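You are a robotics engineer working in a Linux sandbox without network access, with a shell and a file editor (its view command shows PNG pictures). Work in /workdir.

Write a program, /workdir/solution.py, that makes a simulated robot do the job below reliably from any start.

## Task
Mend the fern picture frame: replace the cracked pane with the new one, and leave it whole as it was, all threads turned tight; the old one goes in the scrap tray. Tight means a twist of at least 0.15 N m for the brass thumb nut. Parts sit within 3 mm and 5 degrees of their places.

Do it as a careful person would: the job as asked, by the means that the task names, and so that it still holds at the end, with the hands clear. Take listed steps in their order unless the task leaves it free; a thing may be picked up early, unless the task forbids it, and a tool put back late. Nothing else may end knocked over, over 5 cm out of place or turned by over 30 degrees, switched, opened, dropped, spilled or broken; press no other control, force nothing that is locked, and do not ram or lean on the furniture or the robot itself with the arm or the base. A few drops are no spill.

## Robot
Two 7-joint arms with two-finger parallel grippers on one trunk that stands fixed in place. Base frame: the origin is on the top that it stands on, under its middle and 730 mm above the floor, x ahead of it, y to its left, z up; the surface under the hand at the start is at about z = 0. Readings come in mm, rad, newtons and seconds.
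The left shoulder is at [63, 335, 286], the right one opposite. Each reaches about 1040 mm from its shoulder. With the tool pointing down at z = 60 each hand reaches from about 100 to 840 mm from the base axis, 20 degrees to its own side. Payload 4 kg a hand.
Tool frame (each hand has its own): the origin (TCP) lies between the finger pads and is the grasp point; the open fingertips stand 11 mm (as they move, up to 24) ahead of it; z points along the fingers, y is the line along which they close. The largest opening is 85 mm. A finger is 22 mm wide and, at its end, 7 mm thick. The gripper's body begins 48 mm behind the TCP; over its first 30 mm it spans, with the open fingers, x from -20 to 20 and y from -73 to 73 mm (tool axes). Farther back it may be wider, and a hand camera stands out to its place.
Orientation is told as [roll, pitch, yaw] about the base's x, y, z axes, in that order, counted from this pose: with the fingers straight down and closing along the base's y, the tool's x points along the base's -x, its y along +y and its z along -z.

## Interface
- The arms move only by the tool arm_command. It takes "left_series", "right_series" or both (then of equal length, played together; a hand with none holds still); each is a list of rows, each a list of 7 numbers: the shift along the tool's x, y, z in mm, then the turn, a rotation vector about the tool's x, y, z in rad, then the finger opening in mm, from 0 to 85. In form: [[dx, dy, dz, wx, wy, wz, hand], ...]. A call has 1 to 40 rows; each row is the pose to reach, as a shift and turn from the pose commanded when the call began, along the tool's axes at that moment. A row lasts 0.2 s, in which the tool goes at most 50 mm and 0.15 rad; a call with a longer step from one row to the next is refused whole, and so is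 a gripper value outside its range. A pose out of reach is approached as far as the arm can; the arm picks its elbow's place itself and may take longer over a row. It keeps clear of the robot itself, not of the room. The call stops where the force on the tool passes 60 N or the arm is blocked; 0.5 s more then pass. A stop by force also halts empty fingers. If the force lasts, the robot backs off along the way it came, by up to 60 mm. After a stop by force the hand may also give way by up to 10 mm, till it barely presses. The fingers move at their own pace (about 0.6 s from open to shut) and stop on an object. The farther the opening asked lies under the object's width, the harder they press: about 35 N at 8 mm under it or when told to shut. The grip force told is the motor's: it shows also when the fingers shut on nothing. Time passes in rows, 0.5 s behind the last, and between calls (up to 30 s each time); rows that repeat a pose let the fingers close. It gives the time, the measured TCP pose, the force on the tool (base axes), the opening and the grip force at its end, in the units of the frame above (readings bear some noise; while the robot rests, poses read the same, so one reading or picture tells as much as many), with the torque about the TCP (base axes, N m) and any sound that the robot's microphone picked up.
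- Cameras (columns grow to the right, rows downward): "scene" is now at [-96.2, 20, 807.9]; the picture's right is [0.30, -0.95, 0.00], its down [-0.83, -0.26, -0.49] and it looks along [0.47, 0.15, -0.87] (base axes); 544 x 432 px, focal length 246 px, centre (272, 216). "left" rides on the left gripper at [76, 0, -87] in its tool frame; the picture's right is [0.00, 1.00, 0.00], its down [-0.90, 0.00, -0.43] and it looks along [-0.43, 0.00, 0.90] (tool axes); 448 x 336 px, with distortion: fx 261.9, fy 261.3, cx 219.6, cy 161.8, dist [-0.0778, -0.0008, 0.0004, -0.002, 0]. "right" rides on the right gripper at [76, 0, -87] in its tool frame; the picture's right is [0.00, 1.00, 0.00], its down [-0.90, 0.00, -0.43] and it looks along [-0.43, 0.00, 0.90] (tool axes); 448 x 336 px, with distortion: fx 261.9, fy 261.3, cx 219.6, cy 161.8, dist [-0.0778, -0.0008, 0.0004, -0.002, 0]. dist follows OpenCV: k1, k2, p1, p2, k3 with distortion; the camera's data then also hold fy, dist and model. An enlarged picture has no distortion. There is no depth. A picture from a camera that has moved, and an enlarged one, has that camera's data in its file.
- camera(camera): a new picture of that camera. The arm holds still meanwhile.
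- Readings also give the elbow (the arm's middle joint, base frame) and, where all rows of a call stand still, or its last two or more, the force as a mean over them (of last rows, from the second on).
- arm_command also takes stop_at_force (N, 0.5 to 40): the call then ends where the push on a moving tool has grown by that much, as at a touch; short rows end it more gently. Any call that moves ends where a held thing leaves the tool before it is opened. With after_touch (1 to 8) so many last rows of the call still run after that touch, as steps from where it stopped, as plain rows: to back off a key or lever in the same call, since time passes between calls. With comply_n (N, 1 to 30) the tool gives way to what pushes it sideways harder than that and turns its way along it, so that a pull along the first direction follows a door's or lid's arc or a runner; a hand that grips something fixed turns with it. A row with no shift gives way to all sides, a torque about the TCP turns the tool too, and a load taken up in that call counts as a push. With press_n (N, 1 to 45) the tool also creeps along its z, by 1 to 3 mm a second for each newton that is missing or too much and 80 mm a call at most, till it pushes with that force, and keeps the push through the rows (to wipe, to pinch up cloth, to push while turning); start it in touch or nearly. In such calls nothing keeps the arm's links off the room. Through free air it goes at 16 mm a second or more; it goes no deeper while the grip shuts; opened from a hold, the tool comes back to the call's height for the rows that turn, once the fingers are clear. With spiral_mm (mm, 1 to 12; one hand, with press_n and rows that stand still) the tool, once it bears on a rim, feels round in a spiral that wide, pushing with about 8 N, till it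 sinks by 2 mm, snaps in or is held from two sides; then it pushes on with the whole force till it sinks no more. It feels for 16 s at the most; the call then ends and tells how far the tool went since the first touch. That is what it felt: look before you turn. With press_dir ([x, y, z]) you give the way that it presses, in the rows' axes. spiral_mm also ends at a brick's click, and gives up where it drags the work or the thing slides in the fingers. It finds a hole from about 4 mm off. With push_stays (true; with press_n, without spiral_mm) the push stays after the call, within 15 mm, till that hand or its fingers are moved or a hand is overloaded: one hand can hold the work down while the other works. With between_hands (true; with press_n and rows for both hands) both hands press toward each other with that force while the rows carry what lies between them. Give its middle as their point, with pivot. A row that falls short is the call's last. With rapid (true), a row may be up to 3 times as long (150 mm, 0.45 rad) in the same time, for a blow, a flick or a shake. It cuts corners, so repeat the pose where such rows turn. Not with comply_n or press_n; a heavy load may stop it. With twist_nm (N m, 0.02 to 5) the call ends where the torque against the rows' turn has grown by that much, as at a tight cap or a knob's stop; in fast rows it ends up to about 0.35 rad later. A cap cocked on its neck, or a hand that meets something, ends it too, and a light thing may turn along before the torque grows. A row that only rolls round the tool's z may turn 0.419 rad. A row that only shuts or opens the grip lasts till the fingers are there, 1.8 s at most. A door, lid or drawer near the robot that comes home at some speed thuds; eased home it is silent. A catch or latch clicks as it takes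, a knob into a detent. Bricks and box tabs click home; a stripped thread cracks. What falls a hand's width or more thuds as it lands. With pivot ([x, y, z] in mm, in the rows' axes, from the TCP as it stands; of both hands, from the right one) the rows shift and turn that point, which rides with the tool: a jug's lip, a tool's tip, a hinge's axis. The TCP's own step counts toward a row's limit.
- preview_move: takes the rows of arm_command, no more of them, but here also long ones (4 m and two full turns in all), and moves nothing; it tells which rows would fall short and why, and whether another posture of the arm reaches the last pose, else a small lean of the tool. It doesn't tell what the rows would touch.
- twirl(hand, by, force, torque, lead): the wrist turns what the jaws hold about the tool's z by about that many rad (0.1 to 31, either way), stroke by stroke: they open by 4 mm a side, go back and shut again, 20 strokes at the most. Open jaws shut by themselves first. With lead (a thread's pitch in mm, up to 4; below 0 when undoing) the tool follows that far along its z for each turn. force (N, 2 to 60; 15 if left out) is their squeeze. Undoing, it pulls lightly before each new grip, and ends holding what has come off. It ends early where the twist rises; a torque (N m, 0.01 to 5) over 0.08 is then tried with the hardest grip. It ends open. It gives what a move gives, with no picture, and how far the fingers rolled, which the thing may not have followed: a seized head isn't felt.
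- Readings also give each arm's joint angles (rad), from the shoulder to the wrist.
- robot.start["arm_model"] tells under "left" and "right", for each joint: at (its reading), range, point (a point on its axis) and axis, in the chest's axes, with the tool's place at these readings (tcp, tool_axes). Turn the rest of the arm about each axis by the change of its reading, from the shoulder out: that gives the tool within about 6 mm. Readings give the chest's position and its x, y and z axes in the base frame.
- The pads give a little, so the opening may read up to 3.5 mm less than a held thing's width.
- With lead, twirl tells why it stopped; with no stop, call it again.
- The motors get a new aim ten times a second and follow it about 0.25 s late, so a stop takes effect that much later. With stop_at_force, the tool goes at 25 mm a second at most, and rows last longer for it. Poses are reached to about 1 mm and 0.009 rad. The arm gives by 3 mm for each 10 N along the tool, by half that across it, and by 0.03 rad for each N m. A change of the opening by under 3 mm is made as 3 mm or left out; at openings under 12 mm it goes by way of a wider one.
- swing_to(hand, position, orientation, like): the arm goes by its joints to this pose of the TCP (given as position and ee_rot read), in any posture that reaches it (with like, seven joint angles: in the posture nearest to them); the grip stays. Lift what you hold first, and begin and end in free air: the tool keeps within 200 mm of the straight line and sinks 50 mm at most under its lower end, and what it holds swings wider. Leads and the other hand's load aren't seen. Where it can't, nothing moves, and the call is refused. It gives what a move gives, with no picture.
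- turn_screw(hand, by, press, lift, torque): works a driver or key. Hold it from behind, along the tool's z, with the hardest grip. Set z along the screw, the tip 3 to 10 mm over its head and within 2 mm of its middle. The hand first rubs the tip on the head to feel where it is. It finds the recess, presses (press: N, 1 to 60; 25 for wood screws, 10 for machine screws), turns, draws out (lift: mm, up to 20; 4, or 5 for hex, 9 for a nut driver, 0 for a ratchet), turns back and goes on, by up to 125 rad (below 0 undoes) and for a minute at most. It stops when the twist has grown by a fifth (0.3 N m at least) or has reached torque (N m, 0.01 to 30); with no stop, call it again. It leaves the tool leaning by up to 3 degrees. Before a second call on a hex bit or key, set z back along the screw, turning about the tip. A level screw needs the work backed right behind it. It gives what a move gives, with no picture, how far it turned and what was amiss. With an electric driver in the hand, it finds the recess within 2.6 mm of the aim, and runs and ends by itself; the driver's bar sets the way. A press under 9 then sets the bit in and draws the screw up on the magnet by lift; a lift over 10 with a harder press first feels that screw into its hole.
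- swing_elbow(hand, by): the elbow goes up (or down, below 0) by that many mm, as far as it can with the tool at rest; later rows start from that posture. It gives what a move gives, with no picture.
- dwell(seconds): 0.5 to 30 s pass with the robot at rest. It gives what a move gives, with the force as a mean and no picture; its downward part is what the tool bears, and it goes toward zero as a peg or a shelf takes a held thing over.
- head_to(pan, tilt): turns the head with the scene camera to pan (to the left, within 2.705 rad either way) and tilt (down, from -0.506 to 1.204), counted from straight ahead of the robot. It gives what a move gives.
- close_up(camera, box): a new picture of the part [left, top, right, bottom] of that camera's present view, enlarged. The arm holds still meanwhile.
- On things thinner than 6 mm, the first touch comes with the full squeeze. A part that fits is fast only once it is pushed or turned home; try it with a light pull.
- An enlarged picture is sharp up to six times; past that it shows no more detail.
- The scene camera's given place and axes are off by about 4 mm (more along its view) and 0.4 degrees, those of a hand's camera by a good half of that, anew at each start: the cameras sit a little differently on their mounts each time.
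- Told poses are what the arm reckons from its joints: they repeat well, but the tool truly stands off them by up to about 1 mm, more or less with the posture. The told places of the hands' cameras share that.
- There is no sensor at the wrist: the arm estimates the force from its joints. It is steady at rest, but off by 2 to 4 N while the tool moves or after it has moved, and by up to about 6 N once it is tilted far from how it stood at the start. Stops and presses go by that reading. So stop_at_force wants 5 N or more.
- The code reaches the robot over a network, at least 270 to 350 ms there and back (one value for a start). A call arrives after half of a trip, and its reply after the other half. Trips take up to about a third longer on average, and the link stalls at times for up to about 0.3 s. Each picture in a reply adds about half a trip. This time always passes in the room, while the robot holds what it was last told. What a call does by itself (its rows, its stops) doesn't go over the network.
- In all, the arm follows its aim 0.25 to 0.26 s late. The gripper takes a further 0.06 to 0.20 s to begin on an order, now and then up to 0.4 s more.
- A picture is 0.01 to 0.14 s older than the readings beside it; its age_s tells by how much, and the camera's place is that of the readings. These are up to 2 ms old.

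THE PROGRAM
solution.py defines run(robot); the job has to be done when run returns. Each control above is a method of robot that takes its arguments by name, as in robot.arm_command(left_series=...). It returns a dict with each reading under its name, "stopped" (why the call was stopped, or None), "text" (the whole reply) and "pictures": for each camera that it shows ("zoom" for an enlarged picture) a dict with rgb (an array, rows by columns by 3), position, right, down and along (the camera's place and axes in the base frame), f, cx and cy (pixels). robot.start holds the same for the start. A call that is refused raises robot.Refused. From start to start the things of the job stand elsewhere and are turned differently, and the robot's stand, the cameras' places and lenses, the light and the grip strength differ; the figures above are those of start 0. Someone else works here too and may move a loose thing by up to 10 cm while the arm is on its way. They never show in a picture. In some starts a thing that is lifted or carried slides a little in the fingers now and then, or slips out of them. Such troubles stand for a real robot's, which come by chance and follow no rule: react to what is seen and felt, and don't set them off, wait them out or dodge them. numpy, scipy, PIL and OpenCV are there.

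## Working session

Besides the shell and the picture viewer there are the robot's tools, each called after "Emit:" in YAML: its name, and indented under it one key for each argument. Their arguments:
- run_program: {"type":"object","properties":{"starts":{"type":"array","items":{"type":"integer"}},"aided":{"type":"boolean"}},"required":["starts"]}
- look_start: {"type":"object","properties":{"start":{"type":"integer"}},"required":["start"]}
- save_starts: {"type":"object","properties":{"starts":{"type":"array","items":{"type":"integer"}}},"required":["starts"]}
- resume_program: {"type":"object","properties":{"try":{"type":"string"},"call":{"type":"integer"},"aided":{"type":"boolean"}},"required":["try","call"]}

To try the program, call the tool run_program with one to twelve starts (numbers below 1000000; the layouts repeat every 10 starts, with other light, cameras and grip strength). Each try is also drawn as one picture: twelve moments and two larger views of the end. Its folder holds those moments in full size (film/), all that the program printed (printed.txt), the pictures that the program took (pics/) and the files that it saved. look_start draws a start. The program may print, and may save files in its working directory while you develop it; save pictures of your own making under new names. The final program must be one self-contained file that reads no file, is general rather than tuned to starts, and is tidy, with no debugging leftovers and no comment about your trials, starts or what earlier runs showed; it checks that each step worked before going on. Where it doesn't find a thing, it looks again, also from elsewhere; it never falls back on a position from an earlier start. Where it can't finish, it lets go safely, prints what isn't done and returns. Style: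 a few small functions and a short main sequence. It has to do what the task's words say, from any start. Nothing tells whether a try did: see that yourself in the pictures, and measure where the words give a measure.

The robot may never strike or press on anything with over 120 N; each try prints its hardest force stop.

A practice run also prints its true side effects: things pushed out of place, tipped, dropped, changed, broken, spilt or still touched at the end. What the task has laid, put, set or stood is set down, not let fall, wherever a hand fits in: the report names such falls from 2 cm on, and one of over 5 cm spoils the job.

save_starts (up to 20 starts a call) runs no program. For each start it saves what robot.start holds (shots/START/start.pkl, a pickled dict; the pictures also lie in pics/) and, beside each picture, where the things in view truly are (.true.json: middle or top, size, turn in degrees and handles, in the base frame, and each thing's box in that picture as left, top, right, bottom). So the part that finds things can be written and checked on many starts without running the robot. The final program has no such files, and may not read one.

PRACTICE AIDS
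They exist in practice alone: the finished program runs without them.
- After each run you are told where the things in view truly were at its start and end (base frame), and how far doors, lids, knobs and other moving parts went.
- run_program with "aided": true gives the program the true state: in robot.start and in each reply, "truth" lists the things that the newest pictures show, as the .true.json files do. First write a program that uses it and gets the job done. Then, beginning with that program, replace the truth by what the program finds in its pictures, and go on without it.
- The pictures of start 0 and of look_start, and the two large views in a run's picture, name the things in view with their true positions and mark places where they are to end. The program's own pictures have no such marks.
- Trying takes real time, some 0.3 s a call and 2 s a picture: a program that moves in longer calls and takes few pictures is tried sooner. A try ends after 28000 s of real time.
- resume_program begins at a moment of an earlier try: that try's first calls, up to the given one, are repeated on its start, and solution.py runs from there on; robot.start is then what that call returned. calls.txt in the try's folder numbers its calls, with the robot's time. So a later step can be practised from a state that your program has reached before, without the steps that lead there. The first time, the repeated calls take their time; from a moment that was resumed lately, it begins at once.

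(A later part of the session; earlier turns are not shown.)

View /workdir/m.png

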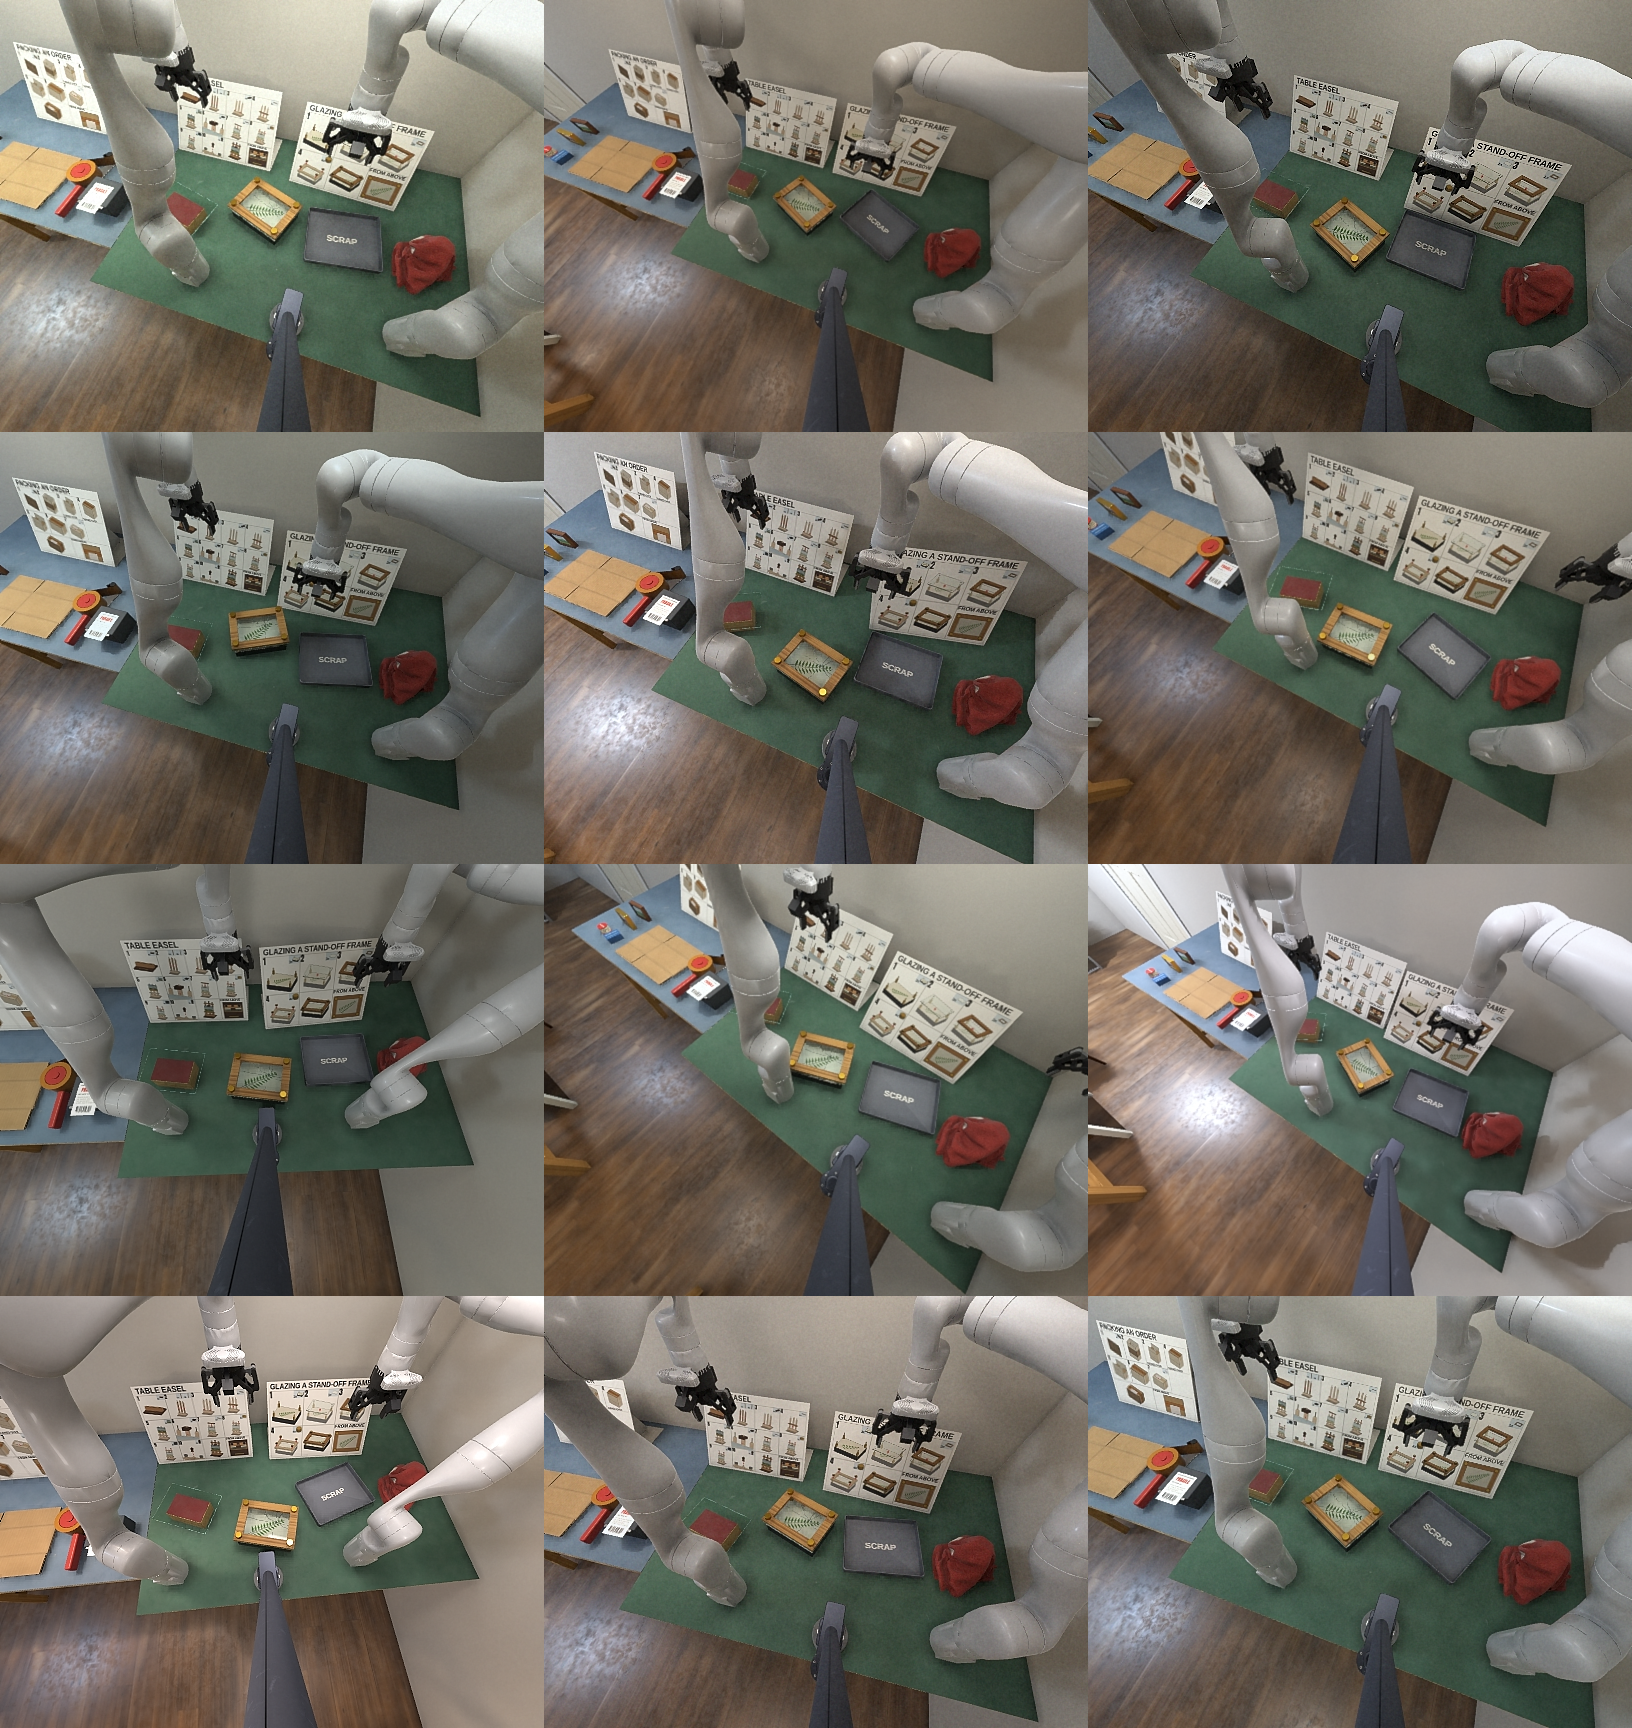

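```bash
cd /workdir; cat > tab.py <<'E'
import json,pickle
for s in range(20):
    th={}
    for c in ('scene','left','right'):
        for t in json.load(open(f'shots/{s}/pics/000_{c}.true.json'))['things']:
            th[t['name']]=t
    st=pickle.load(open(f'shots/{s}/start.pkl','rb'))
    print('==',s,st['left_position'],st['right_position'],st['head pan, tilt'],st['left_joint angles'],st['right_joint angles'])
    print('    ',[(n,th[n]['centre'][:2],th[n]['yaw']) for n in ('fern picture','new pane','felted block','scrap tray','glazing leaflet') if n in th])
    if s<10: print('    ',[t for n,t in th.items() if 'size' not in t])
    p=st['pictures']
    print('    ',[(c,p[c]['f'],p[c]['cx'],p[c]['cy'],p[c]['rgb'].shape, (p[c]['position']-st[c+'_position']).round(1), p[c]['along']) for c in ('left',)], p['scene']['f'])
E
python3 tab.py
cat > solution.py <<'E'
import numpy as np
def run(robot):
    r=robot.close_up(camera='scene',box=[300,40,470,190])
    r=robot.close_up(camera='scene',box=[305,50,395,120])
    r=robot.close_up(camera='scene',box=[370,75,460,145])
    r=robot.close_up(camera='scene',box=[300,100,390,170])
    r=robot.close_up(camera='scene',box=[350,115,440,185])
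    r=robot.close_up(camera='scene',box=[220,165,315,240])
    r=robot.close_up(camera='scene',box=[170,120,265,195])
    print(r['text'])
E
```

```text
== 0 [446.9, 435.0, 352.6] [374.4, -39.4, 349.2] [0.304, 1.052] [0.489, 0.29, 1.031, 1.496, -0.25, 1.494, -2.597] [0.735, 0.278, -0.01, 1.395, 0.003, 1.47, 2.395]
     [('fern picture', [329.0, 172.0], -111.0), ('new pane', [239.0, 457.0], -104.0), ('felted block', [239.0, 457.0], -104.0), ('scrap tray', [319.0, -119.0], -82.0), ('glazing leaflet', [603.0, -83.0], -93.0)]
     []
     [('left', 261.9, 219.6, 161.8, (336, 448, 3), array([-75.1,  -0.1,  87.7]), array([ 0.4293,  0.001 , -0.9032]))] 246.5
== 1 [472.6, 547.0, 306.8] [375.5, 20.7, 262.4] [0.358, 1.096] [0.014, 0.445, 0.792, 1.4, -0.316, 1.426, -2.368] [0.826, 0.426, -0.017, 1.459, 0.01, 1.258, 2.3]
     [('fern picture', [291.0, 217.0], -117.0), ('new pane', [312.0, 544.0], -93.0), ('felted block', [312.0, 544.0], -93.0), ('scrap tray', [334.0, -97.0], -117.0), ('glazing leaflet', [631.0, -40.0], -89.0)]
     []
     [('left', 261.9, 219.6, 161.8, (336, 448, 3), array([-75.3,   0. ,  87.5]), array([ 4.327e-01,  8.000e-04, -9.016e-01]))] 209.0
== 2 [367.1, 563.6, 348.1] [376.4, 8.1, 271.7] [0.414, 1.021] [-0.368, 0.176, 0.353, 1.538, -0.063, 1.44, -2.417] [0.815, 0.398, 0.0, 1.471, -0.002, 1.274, 2.325]
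     [('fern picture', [253.0, 218.0], -111.0), ('new pane', [286.0, 538.0], -95.0), ('felted block', [286.0, 538.0], -95.0), ('scrap tray', [331.0, -53.0], -91.0), ('glazing leaflet', [554.0, -122.0], -90.0)]
     []
     [('left', 261.9, 219.6, 161.8, (336, 448, 3), array([-75.3,   0.1,  87.4]), array([ 0.4297, -0.0043, -0.9029]))] 254.1
== 3 [510.5, 430.3, 313.1] [376.3, 6.6, 274.6] [0.271, 1.094] [0.319, 0.443, 0.853, 1.401, -0.332, 1.445, -2.615] [0.805, 0.393, -0.014, 1.471, 0.005, 1.278, 2.323]
     [('fern picture', [331.0, 185.0], -66.0), ('new pane', [221.0, 462.0], -87.0), ('felted block', [221.0, 462.0], -87.0), ('scrap tray', [308.0, -119.0], -78.0), ('glazing leaflet', [599.0, -54.0], -88.0)]
     []
     [('left', 261.9, 219.6, 161.8, (336, 448, 3), array([-75.4,   0.1,  87.4]), array([ 4.302e-01,  5.000e-04, -9.028e-01]))] 229.0
== 4 [503.1, 520.3, 282.9] [371.0, 61.0, 295.0] [0.4, 1.082] [0.047, 0.492, 0.742, 1.4, -0.332, 1.377, -2.443] [0.92, 0.469, 0.038, 1.283, -0.017, 1.391, 2.26]
     [('fern picture', [200.0, 172.0], -104.0), ('new pane', [281.0, 525.0], -61.0), ('felted block', [281.0, 525.0], -61.0), ('scrap tray', [321.0, -101.0], -90.0), ('glazing leaflet', [586.0, -143.0], -77.0)]
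     []
     [('left', 261.9, 219.6, 161.8, (336, 448, 3), array([-75.4,   0.2,  87.5]), array([ 4.314e-01, -3.000e-04, -9.022e-01]))] 248.2
== 5 [446.4, 605.9, 262.2] [498.3, -335.3, 262.0] [0.466, 1.201] [-0.4, 0.436, 0.339, 1.463, -0.148, 1.267, -2.388] [0.588, 0.436, 0.89, 1.6, -0.349, 1.276, -2.782]
     [('fern picture', [192.0, 193.0], -88.0), ('new pane', [271.0, 465.0], -75.0), ('felted block', [271.0, 465.0], -75.0), ('scrap tray', [287.0, -112.0], -108.0), ('glazing leaflet', [621.0, -24.0], -86.0)]
     [{'name': 'red team shirt', 'centre': [316.0, -389.0, 35.0], 'corners': [[326.0, -502.0, 10.0], [424.0, -448.0, 4.0], [338.0, -299.0, 12.0], [207.0, -320.0, 3.0]], 'top_z': 129.0, 'own_corners': [[236.0, -383.0, 2.0], [315.0, -363.0, 1.0], [334.0, -487.0, 1.0], [256.0, -316.0, 3.0]], 'lies_open': 0.18, 'neck': [409.0, -441.0, 2.0], 'box': [78, -31, 249, 40]}]
     [('left', 261.9, 219.6, 161.8, (336, 448, 3), array([-75.6,  -0.2,  87.4]), array([ 0.4306,  0.0025, -0.9026]))] 232.5
== 6 [449.1, 97.5, 281.3] [421.4, -344.4, 269.4] [-0.037, 1.201] [0.229, 0.41, -0.459, 1.471, 0.183, 1.304, 2.44] [2.084, -0.775, 1.381, 1.826, 0.763, 1.52, 2.313]
     [('fern picture', [196.0, 20.0], -99.0), ('new pane', [235.0, 339.0], -98.0), ('felted block', [235.0, 339.0], -98.0), ('scrap tray', [285.0, -275.0], -88.0), ('glazing leaflet', [557.0, -205.0], -85.0)]
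     [{'name': 'red team shirt', 'centre': [266.0, -539.0, 35.0], 'corners': [[276.0, -652.0, 10.0], [374.0, -598.0, 4.0], [288.0, -449.0, 12.0], [157.0, -470.0, 3.0]], 'top_z': 129.0, 'own_corners': [[186.0, -533.0, 2.0], [265.0, -513.0, 1.0], [284.0, -637.0, 1.0], [206.0, -466.0, 3.0]], 'lies_open': 0.18, 'neck': [358.0, -591.0, 2.0], 'box': [-29, -30, 133, 73]}]
     [('left', 261.9, 219.6, 161.8, (336, 448, 3), array([-75.2,  -0.1,  87.5]), array([ 0.4307,  0.001 , -0.9026]))] 221.2
== 7 [423.9, 461.9, 351.4] [499.2, -335.8, 244.0] [0.661, 1.155] [-0.094, 0.18, 0.318, 1.522, -0.058, 1.452, -2.728] [0.705, 0.536, 1.122, 1.641, -0.499, 1.286, -2.635]
     [('fern picture', [231.0, 278.0], -68.0), ('new pane', [281.0, 627.0], -67.0), ('felted block', [281.0, 627.0], -67.0), ('scrap tray', [306.0, -23.0], -70.0), ('glazing leaflet', [573.0, 55.0], -90.0)]
     [{'name': 'red team shirt', 'centre': [316.0, -289.0, 35.0], 'corners': [[326.0, -402.0, 10.0], [424.0, -348.0, 4.0], [338.0, -199.0, 12.0], [207.0, -220.0, 3.0]], 'top_z': 129.0, 'own_corners': [[236.0, -283.0, 2.0], [315.0, -263.0, 1.0], [334.0, -387.0, 1.0], [256.0, -216.0, 3.0]], 'lies_open': 0.18, 'neck': [409.0, -341.0, 2.0], 'box': [174, -31, 350, 42]}]
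     [('left', 261.9, 219.6, 161.8, (336, 448, 3), array([-74.8,   0.1,  87.8]), array([ 0.428 , -0.0019, -0.9038]))] 232.1
== 8 [415.0, 627.6, 264.4] [374.8, 31.6, 298.8] [0.571, 1.107] [-0.613, 0.401, 0.131, 1.492, -0.054, 1.251, -2.391] [0.848, 0.419, -0.005, 1.351, 0.002, 1.372, 2.288]
     [('fern picture', [279.0, 266.0], -119.0), ('new pane', [302.0, 625.0], -60.0), ('felted block', [302.0, 625.0], -60.0), ('scrap tray', [312.0, -39.0], -83.0), ('glazing leaflet', [603.0, 85.0], -87.0)]
     [{'name': 'red team shirt', 'centre': [316.0, -289.0, 35.0], 'corners': [[326.0, -402.0, 10.0], [424.0, -348.0, 4.0], [338.0, -199.0, 12.0], [207.0, -220.0, 3.0]], 'top_z': 129.0, 'own_corners': [[236.0, -283.0, 2.0], [315.0, -263.0, 1.0], [334.0, -387.0, 1.0], [256.0, -216.0, 3.0]], 'lies_open': 0.18, 'neck': [409.0, -341.0, 2.0], 'box': [-32, -25, 66, 133]}]
     [('left', 261.9, 219.6, 161.8, (336, 448, 3), array([-75.5,   0. ,  87.8]), array([ 4.296e-01, -1.000e-04, -9.031e-01]))] 207.6
== 9 [456.4, 52.6, 363.7] [415.5, -351.2, 313.7] [-0.103, 1.148] [0.506, 0.422, -0.173, 1.145, 0.07, 1.58, 2.478] [2.023, -0.705, 1.332, 1.733, 0.682, 1.597, 2.402]
     [('fern picture', [183.0, -13.0], -104.0), ('new pane', [280.0, 277.0], -112.0), ('felted block', [280.0, 277.0], -112.0), ('scrap tray', [315.0, -300.0], -71.0), ('glazing leaflet', [608.0, -266.0], -92.0)]
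     [{'name': 'red team shirt', 'centre': [316.0, -589.0, 35.0], 'corners': [[326.0, -702.0, 10.0], [424.0, -648.0, 4.0], [338.0, -499.0, 12.0], [207.0, -520.0, 3.0]], 'top_z': 129.0, 'own_corners': [[236.0, -583.0, 2.0], [315.0, -563.0, 1.0], [334.0, -687.0, 1.0], [256.0, -516.0, 3.0]], 'lies_open': 0.18, 'neck': [408.0, -641.0, 2.0], 'box': [-31, -29, 121, 104]}]
     [('left', 261.9, 219.6, 161.8, (336, 448, 3), array([-75.3,  -0.1,  87.4]), array([ 4.293e-01, -8.000e-04, -9.032e-01]))] 216.8
== 10 [426.2, 430.3, 359.3] [453.0, -77.6, 342.0] [0.234, 1.012] [0.115, 0.162, 0.469, 1.527, -0.073, 1.471, -2.784] [0.363, 0.396, -0.323, 1.269, 0.124, 1.494, 2.468]
     [('fern picture', [329.0, 172.0], -111.0), ('new pane', [239.0, 457.0], -104.0), ('felted block', [239.0, 457.0], -104.0), ('scrap tray', [319.0, -119.0], -82.0), ('glazing leaflet', [603.0, -83.0], -93.0)]
     [('left', 261.9, 219.6, 161.8, (336, 448, 3), array([-75. ,   0.3,  87.5]), array([ 0.43  , -0.0018, -0.9028]))] 249.0
== 11 [456.0, 506.4, 362.4] [375.6, 21.5, 336.1] [0.332, 1.061] [0.262, 0.391, 1.052, 1.365, -0.339, 1.574, -2.386] [0.84, 0.389, 0.007, 1.276, -0.003, 1.477, 2.307]
     [('fern picture', [291.0, 217.0], -117.0), ('new pane', [312.0, 544.0], -93.0), ('felted block', [312.0, 544.0], -93.0), ('scrap tray', [334.0, -97.0], -117.0), ('glazing leaflet', [631.0, -40.0], -89.0)]
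     [('left', 261.9, 219.6, 161.8, (336, 448, 3), array([-75.5,   0.1,  87.5]), array([ 4.316e-01,  7.000e-04, -9.021e-01]))] 266.1
== 12 [446.6, 606.0, 310.5] [372.0, 57.6, 331.6] [0.435, 1.143] [-0.311, 0.419, 0.489, 1.351, -0.192, 1.417, -2.344] [0.913, 0.452, 0.038, 1.194, -0.019, 1.496, 2.264]
     [('fern picture', [253.0, 218.0], -111.0), ('new pane', [286.0, 538.0], -95.0), ('felted block', [286.0, 538.0], -95.0), ('scrap tray', [331.0, -53.0], -91.0), ('glazing leaflet', [554.0, -122.0], -90.0)]
     [('left', 261.9, 219.6, 161.8, (336, 448, 3), array([-75.1,   0.3,  87.5]), array([ 4.292e-01,  3.000e-04, -9.033e-01]))] 259.7
== 13 [424.7, 338.3, 361.4] [374.9, -31.4, 357.8] [0.234, 1.145] [-0.979, 0.616, -1.695, 1.522, 0.616, 1.682, 2.477] [0.744, 0.29, -0.017, 1.349, 0.003, 1.501, 2.381]
     [('fern picture', [331.0, 185.0], -66.0), ('new pane', [221.0, 462.0], -87.0), ('felted block', [221.0, 462.0], -87.0), ('scrap tray', [308.0, -119.0], -78.0), ('glazing leaflet', [599.0, -54.0], -88.0)]
     [('left', 261.9, 219.6, 161.8, (336, 448, 3), array([-75.2,   0. ,  87.7]), array([ 0.4315,  0.0011, -0.9021]))] 256.7
== 14 [386.0, 493.8, 299.7] [372.1, 51.8, 256.3] [0.452, 1.103] [0.047, 0.162, 0.611, 1.731, -0.096, 1.279, -2.555] [0.883, 0.478, 0.0, 1.396, 0.0, 1.269, 2.26]
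     [('fern picture', [200.0, 172.0], -104.0), ('new pane', [281.0, 525.0], -61.0), ('felted block', [281.0, 525.0], -61.0), ('scrap tray', [321.0, -101.0], -90.0), ('glazing leaflet', [586.0, -143.0], -77.0)]
     [('left', 261.9, 219.6, 161.8, (336, 448, 3), array([-75.1,   0.1,  87.6]), array([ 4.285e-01,  7.000e-04, -9.036e-01]))] 262.6
== 15 [413.1, 572.5, 329.5] [498.7, -335.3, 244.0] [0.243, 1.054] [-0.284, 0.291, 0.443, 1.461, -0.126, 1.415, -2.412] [0.614, 0.471, 0.941, 1.639, -0.398, 1.239, -2.733]
     [('fern picture', [192.0, 193.0], -88.0), ('new pane', [271.0, 465.0], -75.0), ('felted block', [271.0, 465.0], -75.0), ('scrap tray', [287.0, -112.0], -108.0), ('glazing leaflet', [621.0, -24.0], -86.0)]
     [('left', 261.9, 219.6, 161.8, (336, 448, 3), array([-75.3,  -0.2,  87.4]), array([ 0.4302, -0.0016, -0.9027]))] 237.5
== 16 [540.7, 48.2, 294.5] [346.2, -302.1, 363.4] [0.066, 1.133] [0.351, 0.649, -0.377, 1.019, 0.223, 1.508, 2.471] [1.894, -0.569, 1.093, 1.761, 0.501, 1.653, 2.313]
     [('fern picture', [196.0, 20.0], -99.0), ('new pane', [235.0, 339.0], -98.0), ('scrap tray', [285.0, -275.0], -88.0), ('glazing leaflet', [557.0, -205.0], -85.0)]
     [('left', 261.9, 219.6, 161.8, (336, 448, 3), array([-75.1,   0.2,  87.7]), array([ 4.299e-01, -2.000e-04, -9.029e-01]))] 263.4
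== 17 [452.3, 574.5, 325.4] [499.1, -335.2, 244.1] [0.572, 1.044] [-0.161, 0.398, 0.618, 1.358, -0.227, 1.457, -2.374] [0.595, 0.461, 0.906, 1.637, -0.38, 1.232, -2.752]
     [('fern picture', [231.0, 278.0], -68.0), ('new pane', [281.0, 627.0], -67.0), ('felted block', [281.0, 627.0], -67.0), ('scrap tray', [306.0, -23.0], -70.0), ('glazing leaflet', [573.0, 55.0], -90.0)]
     [('left', 261.9, 219.6, 161.8, (336, 448, 3), array([-75.1,   0.3,  87.8]), array([ 4.302e-01, -5.000e-04, -9.027e-01]))] 212.3
== 18 [432.0, 616.0, 276.2] [369.8, 67.4, 336.2] [0.422, 0.913] [-0.394, 0.417, 0.401, 1.452, -0.164, 1.306, -2.335] [0.911, 0.468, 0.01, 1.154, -0.005, 1.52, 2.239]
     [('fern picture', [279.0, 266.0], -119.0), ('new pane', [302.0, 625.0], -60.0), ('felted block', [302.0, 625.0], -60.0), ('scrap tray', [312.0, -39.0], -83.0), ('glazing leaflet', [603.0, 85.0], -87.0)]
     [('left', 261.9, 219.6, 161.8, (336, 448, 3), array([-75.5,   0.1,  87.8]), array([ 4.308e-01,  8.000e-04, -9.024e-01]))] 206.6
== 19 [460.1, 3.5, 363.6] [399.3, -473.6, 297.5] [0.094, 1.051] [0.588, 0.51, -0.182, 1.007, 0.089, 1.63, 2.398] [0.164, 0.18, 0.681, 1.728, -0.117, 1.276, -2.599]
     [('fern picture', [183.0, -13.0], -104.0), ('new pane', [280.0, 277.0], -112.0), ('scrap tray', [315.0, -300.0], -71.0), ('glazing leaflet', [608.0, -266.0], -92.0)]
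     [('left', 261.9, 219.6, 161.8, (336, 448, 3), array([-75.4,  -0.1,  87.7]), array([ 0.4309,  0.    , -0.9024]))] 249.1
```

Emit:
run_program:
  starts: [5]
  aided: true

```text
start 5: the program ran to its end; ended at 3 s after 7 calls; force stops 0; side effects: none; picture: runs/002_start5/film.png
truly, at the start (base frame, mm): fern picture middle [192.0, 193.0, 46.0], turned -88.0 degrees; new pane middle [271.0, 465.0, 66.0], turned -75.0 degrees; oak rim middle [192.0, 193.0, 77.0], turned -88.0 degrees; brass thumb nut middle [127.0, 279.0, 90.0], turned -88.0 degrees; brass thumb nut middle [132.0, 103.0, 90.0], turned -88.0 degrees; brass thumb nut middle [253.0, 283.0, 90.0], turned -88.0 degrees; brass thumb nut middle [258.0, 107.0, 90.0], turned -88.0 degrees; cracked pane middle [192.0, 193.0, 69.0], turned -88.0 degrees; scrap top [287.0, -112.0, 4.0], turned -108.0 degrees; red team shirt middle [316.0, -389.0, 35.0], its own corners (two of the hem, then the upper outer ends) [[236.0, -383.0, 2.0], [315.0, -363.0, 1.0], [334.0, -487.0, 1.0], [256.0, -316.0, 3.0]], the middle of its top edge [409.0, -441.0, 2.0], 18% lying open; easel leaflet middle [637.0, 431.0, 133.0], turned -90.0 degrees; felted block middle [271.0, 465.0, 32.0], turned -75.0 degrees; shipping label middle [183.0, 761.0, 75.0], turned -90.0 degrees; label feeder middle [209.0, 761.0, 38.0], turned -90.0 degrees; glazing leaflet middle [621.0, -24.0, 133.0], turned -86.0 degrees; scrap tray middle [287.0, -112.0, 15.0], turned -108.0 degrees
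truly, at the end (base frame, mm): fern picture middle [192.0, 193.0, 46.0], turned -88.0 degrees; new pane middle [271.0, 465.0, 66.0], turned -75.0 degrees; oak rim middle [192.0, 193.0, 77.0], turned -88.0 degrees; brass thumb nut middle [127.0, 279.0, 90.0], turned -88.0 degrees; brass thumb nut middle [132.0, 103.0, 90.0], turned -88.0 degrees; brass thumb nut middle [253.0, 283.0, 90.0], turned -88.0 degrees; brass thumb nut middle [258.0, 107.0, 90.0], turned -88.0 degrees; cracked pane middle [192.0, 193.0, 69.0], turned -88.0 degrees; scrap top [287.0, -112.0, 4.0], turned -108.0 degrees; red team shirt middle [316.0, -389.0, 35.0], its own corners (two of the hem, then the upper outer ends) [[236.0, -383.0, 2.0], [315.0, -363.0, 1.0], [334.0, -487.0, 1.0], [256.0, -316.0, 3.0]], the middle of its top edge [409.0, -441.0, 2.0], 18% lying open; easel leaflet middle [637.0, 431.0, 133.0], turned -90.0 degrees; felted block middle [271.0, 465.0, 32.0], turned -75.0 degrees; shipping label middle [183.0, 761.0, 75.0], turned -90.0 degrees; label feeder middle [209.0, 761.0, 38.0], turned -90.0 degrees; glazing leaflet middle [621.0, -24.0, 133.0], turned -86.0 degrees; scrap tray middle [287.0, -112.0, 15.0], turned -108.0 degrees
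5.73 times; it has an f, cx and cy of its own
```

```bash
cd /workdir; ls -R runs | head -70; cat runs/002_start5/calls.txt; cat > mont.py <<'E'
import sys
from PIL import Image, ImageDraw
def mont(files,out='m.png',cols=3,scale=1):
    ims=[Image.open(f).convert('RGB') for f in files]
    ims=[i.resize((int(i.width*scale),int(i.height*scale)),Image.LANCZOS) for i in ims]
    w=max(i.width for i in ims);h=max(i.height for i in ims)
    rows=(len(ims)+cols-1)//cols
    W=Image.new('RGB',(w*cols,h*rows))
    for k,i in enumerate(ims):
        W.paste(i,(w*(k%cols),h*(k//cols)))
        ImageDraw.Draw(W).text((w*(k%cols)+2,h*(k//cols)+2),files[k].split('/')[-1],fill=(255,0,255))
    W.save(out)
if __name__=='__main__':
    mont(sys.argv[3:],cols=int(sys.argv[1]),scale=float(sys.argv[2]))
E
python3 mont.py 3 1 runs/002_start5/pics/*zoom*.png
```

```text
runs:
002_start5

runs/002_start5:
calls.txt
film
film.png
pics
printed.txt
solution.py

runs/002_start5/film:
00_0s.png
01_0s.png
02_0s.png
03_0s.png
04_0s.png
05_0s.png
06_3s.png
07_3s.png
08_3s.png
09_3s.png
10_3s.png
11_3s.png

runs/002_start5/pics:
000_left.json
000_left.png
000_right.json
000_right.png
000_scene.json
000_scene.png
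001_zoom.json
001_zoom.png
002_zoom.json
002_zoom.png
003_zoom.json
003_zoom.png
004_zoom.json
004_zoom.png
005_zoom.json
005_zoom.png
006_zoom.json
006_zoom.png
007_zoom.json
007_zoom.png
1 0.2 s close_up
2 0.6 s close_up
3 1.1 s close_up
4 1.6 s close_up
5 2.1 s close_up
6 2.5 s close_up
7 3.0 s close_up
```

View /workdir/m.png

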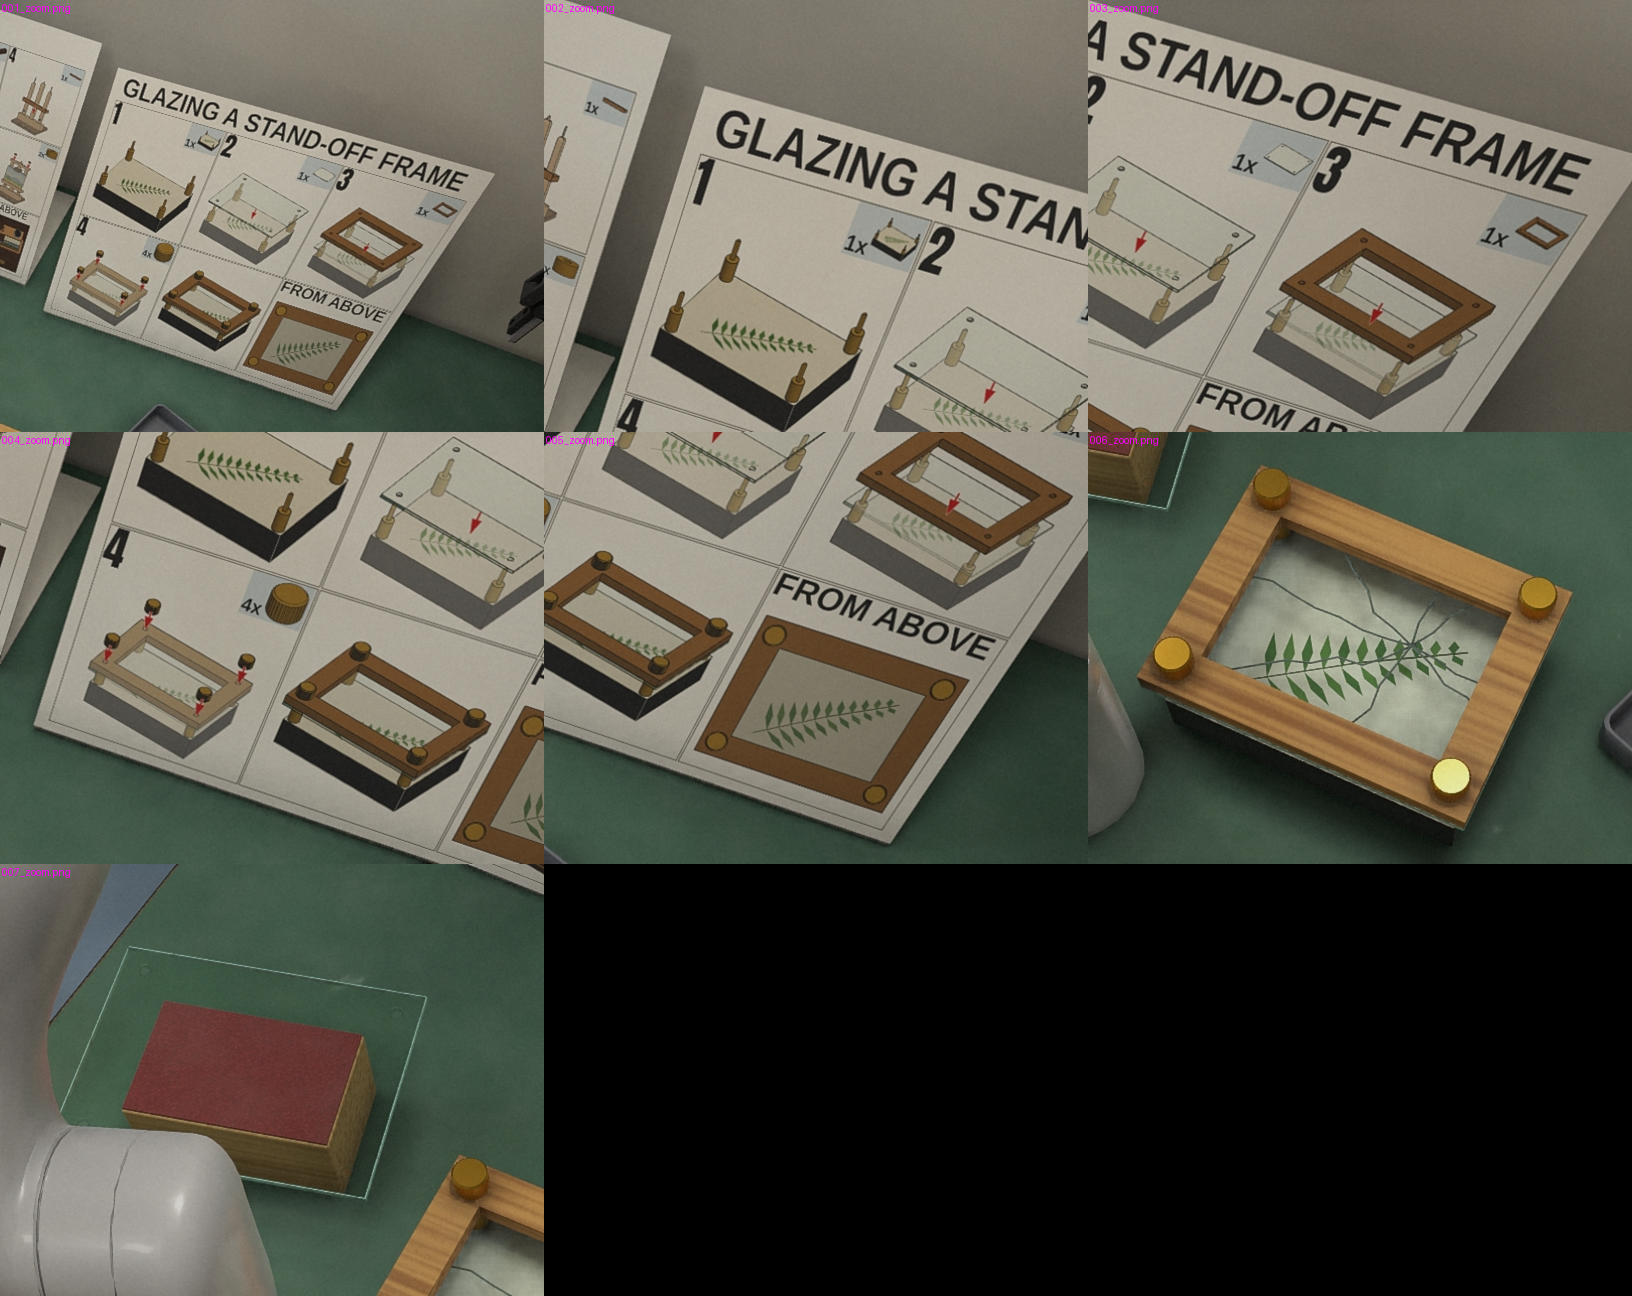

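```bash
cd /workdir; mkdir -p dev; cat > dev/lib0.py <<'E'
import numpy as np, cv2, time
from scipy.spatial.transform import Rotation as Rot
np.set_printoptions(precision=2,suppress=True,linewidth=160)
DOWN=np.diag([-1.,1,-1]); Z=np.array([0,0,1.])
def rz(a): return Rot.from_euler('z',a).as_matrix()
def ry(a): return Rot.from_euler('y',a).as_matrix()
def rx(a): return Rot.from_euler('x',a).as_matrix()
def V(*a): return np.array(a,float)
def side(heading,cam=1,tilt=0):
    z=V(np.cos(tilt),0,-np.sin(tilt)); x=V(0,cam,0)
    return rz(heading)@np.column_stack([x,np.cross(z,x),z])
class Bot:
    def __init__(s,robot):
        s.robot=robot; s.last=dict(robot.start); s.grip={h:min(85,s.last[h+'_grip_width']) if s.last[h+'_finger_force']<5 else 0 for h in('left','right')}
    def call(s,name,quiet=False,**k):
        r=getattr(s.robot,name)(**k); s.last.update(r)
        if not quiet:
            h=k.get('hand') or ('left' if 'left_series' in k else 'right')
            extra=[l for l in r['text'].split('\n') if not l.startswith(('left_','right_','chest','head','time'))]
            print(name,h,{a:b for a,b in k.items() if 'series' not in a and a!='hand'},'t',r.get('time'),*[s.last[h+'_'+q] for q in('position','ee_rot','ft_force','torque','grip_width','finger_force','joint angles')],r['stopped'],extra)
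        return r
    def pose(s,h):
        return np.array(s.last[h+'_position']),Rot.from_euler('xyz',s.last[h+'_ee_rot']).as_matrix()@DOWN
    def rows(s,h,p,R,g,step,turn):
        p0,R0=s.pose(h)
        d=np.zeros(3) if p is None else R0.T@(np.array(p)-p0)
        w=np.zeros(3) if R is None else Rot.from_matrix(R0.T@R).as_rotvec()
        n=int(min(40,max(1,np.ceil(np.linalg.norm(d)/step),np.ceil(np.linalg.norm(w)/turn))))
        return [[*map(float,d*k/n),*map(float,w*k/n),float(g)] for k in range(1,n+1)]
    def move(s,h,p=None,R=None,g=None,step=40,turn=.13,hold=0,**k):
        if g is not None: s.grip[h]=g
        rows=s.rows(h,p,R,s.grip[h],step,turn); rows=(rows+[rows[-1]]*hold)[:40]
        return s.call('arm_command',**{h+'_series':rows},**k)
    def shift(s,h,d,**k): return s.move(h,s.pose(h)[0]+np.array(d),**k)
    def swing(s,h,p,R,like=None):
        k={} if like is None else {'like':[float(a) for a in like]}
        return s.call('swing_to',hand=h,position=[float(a) for a in p],orientation=[float(a) for a in Rot.from_matrix(R@DOWN).as_euler('xyz')],**k)
    def pic(s,c): return s.call('camera',quiet=True,camera=c)['pictures'][c]
    def zoom(s,c,box): return s.call('close_up',quiet=True,camera=c,box=[int(b) for b in box])['pictures']['zoom']
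    def zoom_at(s,c,pic,P,z=6):
        u,v=project(pic,P); H,W=pic['rgb'].shape[:2]; w,h=W/z/2,H/z/2
        u=np.clip(u,w,W-w); v=np.clip(v,h,H-h)
        return s.zoom(c,[u-w,v-h,u+w,v+h])
def project(pic,P):
    d=np.asarray(P,float)-pic['position']; z=d@pic['along']; x=d@pic['right']/z; y=d@pic['down']/z
    if 'dist' in pic:
        k=pic['dist']; r=x*x+y*y; f=1+k[0]*r+k[1]*r*r
        x,y=x*f+2*k[2]*x*y+k[3]*(r+2*x*x),y*f+k[2]*(r+2*y*y)+2*k[3]*x*y
    return np.stack([pic['cx']+pic['f']*x,pic['cy']+pic.get('fy',pic['f'])*y],-1)
def truth(r,name): return [t for t in r['truth'] if t['name']==name]
E
cat > dev/e1.py <<'E'
def run(robot):
    b=Bot(robot)
    print(robot.start['truth'])
    print([a for a in dir(robot) if not a.startswith('_')])
    T=robot.start['truth']; T=T['things'] if isinstance(T,dict) else T
    f=[t for t in T if t['name']=='fern picture'][0]
    c=V(*f['centre'][:2],0); A=rz(np.radians(f['yaw']+90))
    r=b.move('left',V(380,330,200),DOWN,g=20)
    print(r['text'],list(r),list(r['pictures']))
    b.move('left',V(380,330,200),rz(np.pi/2)@DOWN)
    b.move('right',V(380,-100,250),rz(np.pi/2)@DOWN)
    b.move('right',V(380,-50,330),rz(np.pi/2)@ry(-1.12)@DOWN)
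    for g in (20,0,45,85):
        b.move('left',g=g)
        p=b.pic('right'); b.zoom_at('right',p,V(380,330,270),2.5)
    b.move('left',V(380,330,200),DOWN,g=20)
    p=b.pic('right'); b.zoom_at('right',p,V(380,330,270),2.5); b.zoom_at('right',p,V(380,330,430),2)
    b.move('right',V(380,-100,300),rz(np.pi/2)@DOWN)
    b.move('left',V(400,500,350))
    g=c+A@V(66,0,0)
    b.move('right',g+V(0,0,200),A@rz(np.pi/2)@DOWN,g=50)
    b.pic('right')
    b.move('right',g+V(0,0,115))
    b.move('right',g+V(0,0,80),stop_at_force=6,step=2)
    b.shift('right',[0,0,5])
    b.move('right',g=0)
    b.call('dwell',seconds=1)
    b.shift('right',[0,30,0],stop_at_force=30,step=3)
    b.pic('right')
    b.shift('right',[0,0,20],stop_at_force=30,step=3)
    b.call('dwell',seconds=1)
    p=b.pic('scene'); b.zoom_at('scene',p,c+V(0,0,60))
    print(b.last['truth'])
E
cat dev/lib0.py dev/e1.py > solution.py
```

```text
(no output)
```

Emit:
run_program:
  starts: [0]
  aided: true

```text
start 0: the program ran to its end; ended at 46 s after 35 calls; force stops 0; side effects: so rim is still touched; picture: runs/003_start0/film.png
truly, at the start (base frame, mm): fern picture middle [329.0, 172.0, 46.0], turned -111.0 degrees; new pane middle [239.0, 457.0, 66.0], turned -104.0 degrees; oak rim middle [329.0, 172.0, 77.0], turned -111.0 degrees; brass thumb nut middle [301.0, 276.0, 90.0], turned -111.0 degrees; brass thumb nut middle [239.0, 112.0, 90.0], turned -111.0 degrees; brass thumb nut middle [419.0, 232.0, 90.0], turned -111.0 degrees; brass thumb nut middle [357.0, 67.0, 90.0], turned -111.0 degrees; cracked pane middle [329.0, 172.0, 69.0], turned -111.0 degrees; scrap top [319.0, -119.0, 4.0], turned -82.0 degrees; easel leaflet middle [637.0, 431.0, 133.0], turned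 -90.0 degrees; glazing leaflet middle [603.0, -83.0, 133.0], turned -93.0 degrees; scrap tray middle [319.0, -119.0, 15.0], turned -82.0 degrees; felted block middle [239.0, 457.0, 32.0], turned -104.0 degrees
truly, at the end (base frame, mm): fern picture middle [334.0, 200.0, 55.0], turned -111.0 degrees; new pane middle [239.0, 457.0, 66.0], turned -104.0 degrees; oak rim middle [330.0, 202.0, 86.0], turned -111.0 degrees; brass thumb nut middle [301.0, 307.0, 89.0], turned -111.0 degrees; brass thumb nut middle [238.0, 143.0, 89.0], turned -111.0 degrees; brass thumb nut middle [417.0, 262.0, 109.0], turned -111.0 degrees; brass thumb nut middle [354.0, 98.0, 109.0], turned -111.0 degrees; cracked pane middle [331.0, 201.0, 78.0], turned -111.0 degrees; scrap top [319.0, -119.0, 4.0], turned -82.0 degrees; scrap tray middle [319.0, -119.0, 15.0], turned -82.0 degrees; felted block middle [239.0, 457.0, 32.0], turned -104.0 degrees; glazing leaflet middle [603.0, -83.0, 133.0], turned -93.0 degrees; easel leaflet middle [637.0, 431.0, 133.0], turned -90.0 degrees; shipping label middle [183.0, 761.0, 75.0], turned -90.0 degrees; label feeder middle [209.0, 761.0, 38.0], turned -90.0 degrees
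, 117.2] [-0.005, 0.002, 1.207] [-2.1, -0.4, -10.6] [0.06, -0.16, 0.1] 28.8 34.2 [0.541, 1.269, -1.428, 1.103, 1.243, 1.587, 2.723] None ["right joints allow a turn about the tool's z of: [6.283, -0.349]", 'stops so far: 1']
dwell right {'seconds': 1} t 45.0 [390.4, 178.6, 117.8] [-0.003, 0.002, 1.204] [-1.7, 1.4, -10.5] [0.02, -0.35, 0.01] 28.8 34.9 [0.536, 1.283, -1.459, 1.107, 1.267, 1.604, 2.714] None ['stops so far: 1']
[{'name': 'fern picture', 'centre': [334.0, 200.0, 55.0], 'size': [196.0, 146.0, 91.0], 'yaw': -111.0, 'tilt': 9, 'foot_top_z': [-1.0, 111.0]}, {'name': 'new pane', 'centre': [239.0, 457.0, 66.0], 'size': [210.0, 160.0, 4.0], 'yaw': -104.0, 'tilt': 0, 'foot_top_z': [64.0, 68.0]}, {'name': 'oak rim', 'centre': [330.0, 202.0, 86.0], 'size': [210.0, 160.0, 12.0], 'yaw': -111.0, 'tilt': 9, 'foot_top_z': [68.0, 104.0]}, {'name': 'brass thumb nut', 'centre': [301.0, 307.0, 89.0], 'size': [23.0, 23.0, 15.0], 'yaw': -111.0, 'tilt': 9, 'foot_top_z': [80.0, 99.0]}, {'name': 'brass thumb nut', 'centre': [238.0, 143.0, 89.0], 'size': [23.0, 23.0, 15.0], 'yaw': -111.0, 'tilt': 9, 'foot_top_z': [80.0, 99.0]}, {'name': 'brass thumb nut', 'centre': [417.0, 262.0, 109.0], 'size': [23.0, 23.0, 15.0], 'yaw': -111.0, 'tilt': 9, 'foot_top_z': [99.0, 118.0]}, {'name': 'brass thumb nut', 'centre': [354.0, 98.0, 109.0], 'size': [23.0, 23.0, 15.0], 'yaw': -111.0, 'tilt': 9, 'foot_top_z': [99.0, 118.0]}, {'name': 'cracked pane', 'centre': [331.0, 201.0, 78.0], 'size': [210.0, 160.0, 4.0], 'yaw': -111.0, 'tilt': 9, 'foot_top_z': [64.0, 92.0]}, {'name': 'scrap', 'top': [319.0, -119.0, 4.0], 'size': [254.0, 204.0], 'yaw': -82.0}, {'name': 'scrap tray', 'centre': [319.0, -119.0, 15.0], 'size': [260.0, 210.0, 30.0], 'yaw': -82.0, 'tilt': 0, 'foot_top_z': [0.0, 30.0]}, {'name': 'felted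 block', 'centre': [239.0, 457.0, 32.0], 'size': [140.0, 90.0, 64.0], 'yaw': -104.0, 'tilt': 0, 'foot_top_z': [0.0, 64.0]}, {'name': 'glazing leaflet', 'centre': [603.0, -83.0, 133.0], 'size': [420.0, 193.0, 265.0], 'yaw': -93.0, 'tilt': 0, 'foot_top_z': [0.0, 265.0]}, {'name': 'easel leaflet', 'centre': [637.0, 431.0, 133.0], 'size': [420.0, 193.0, 265.0], 'yaw': -90.0, 'tilt': 0, 'foot_top_z': [0.0, 265.0]}, {'name': 'shipping label', 'centre': [183.0, 761.0, 75.0], 'size': [76.0, 114.0, 0.0], 'yaw': -90.0, 'tilt': 0, 'foot_top_z': [75.0, 76.0]}, {'name': 'label feeder', 'centre': [209.0, 761.0, 38.0], 'size': [120.0, 118.0, 75.0], 'yaw': -90.0, 'tilt': 0, 'foot_top_z': [0.0, 75.0]}]
```

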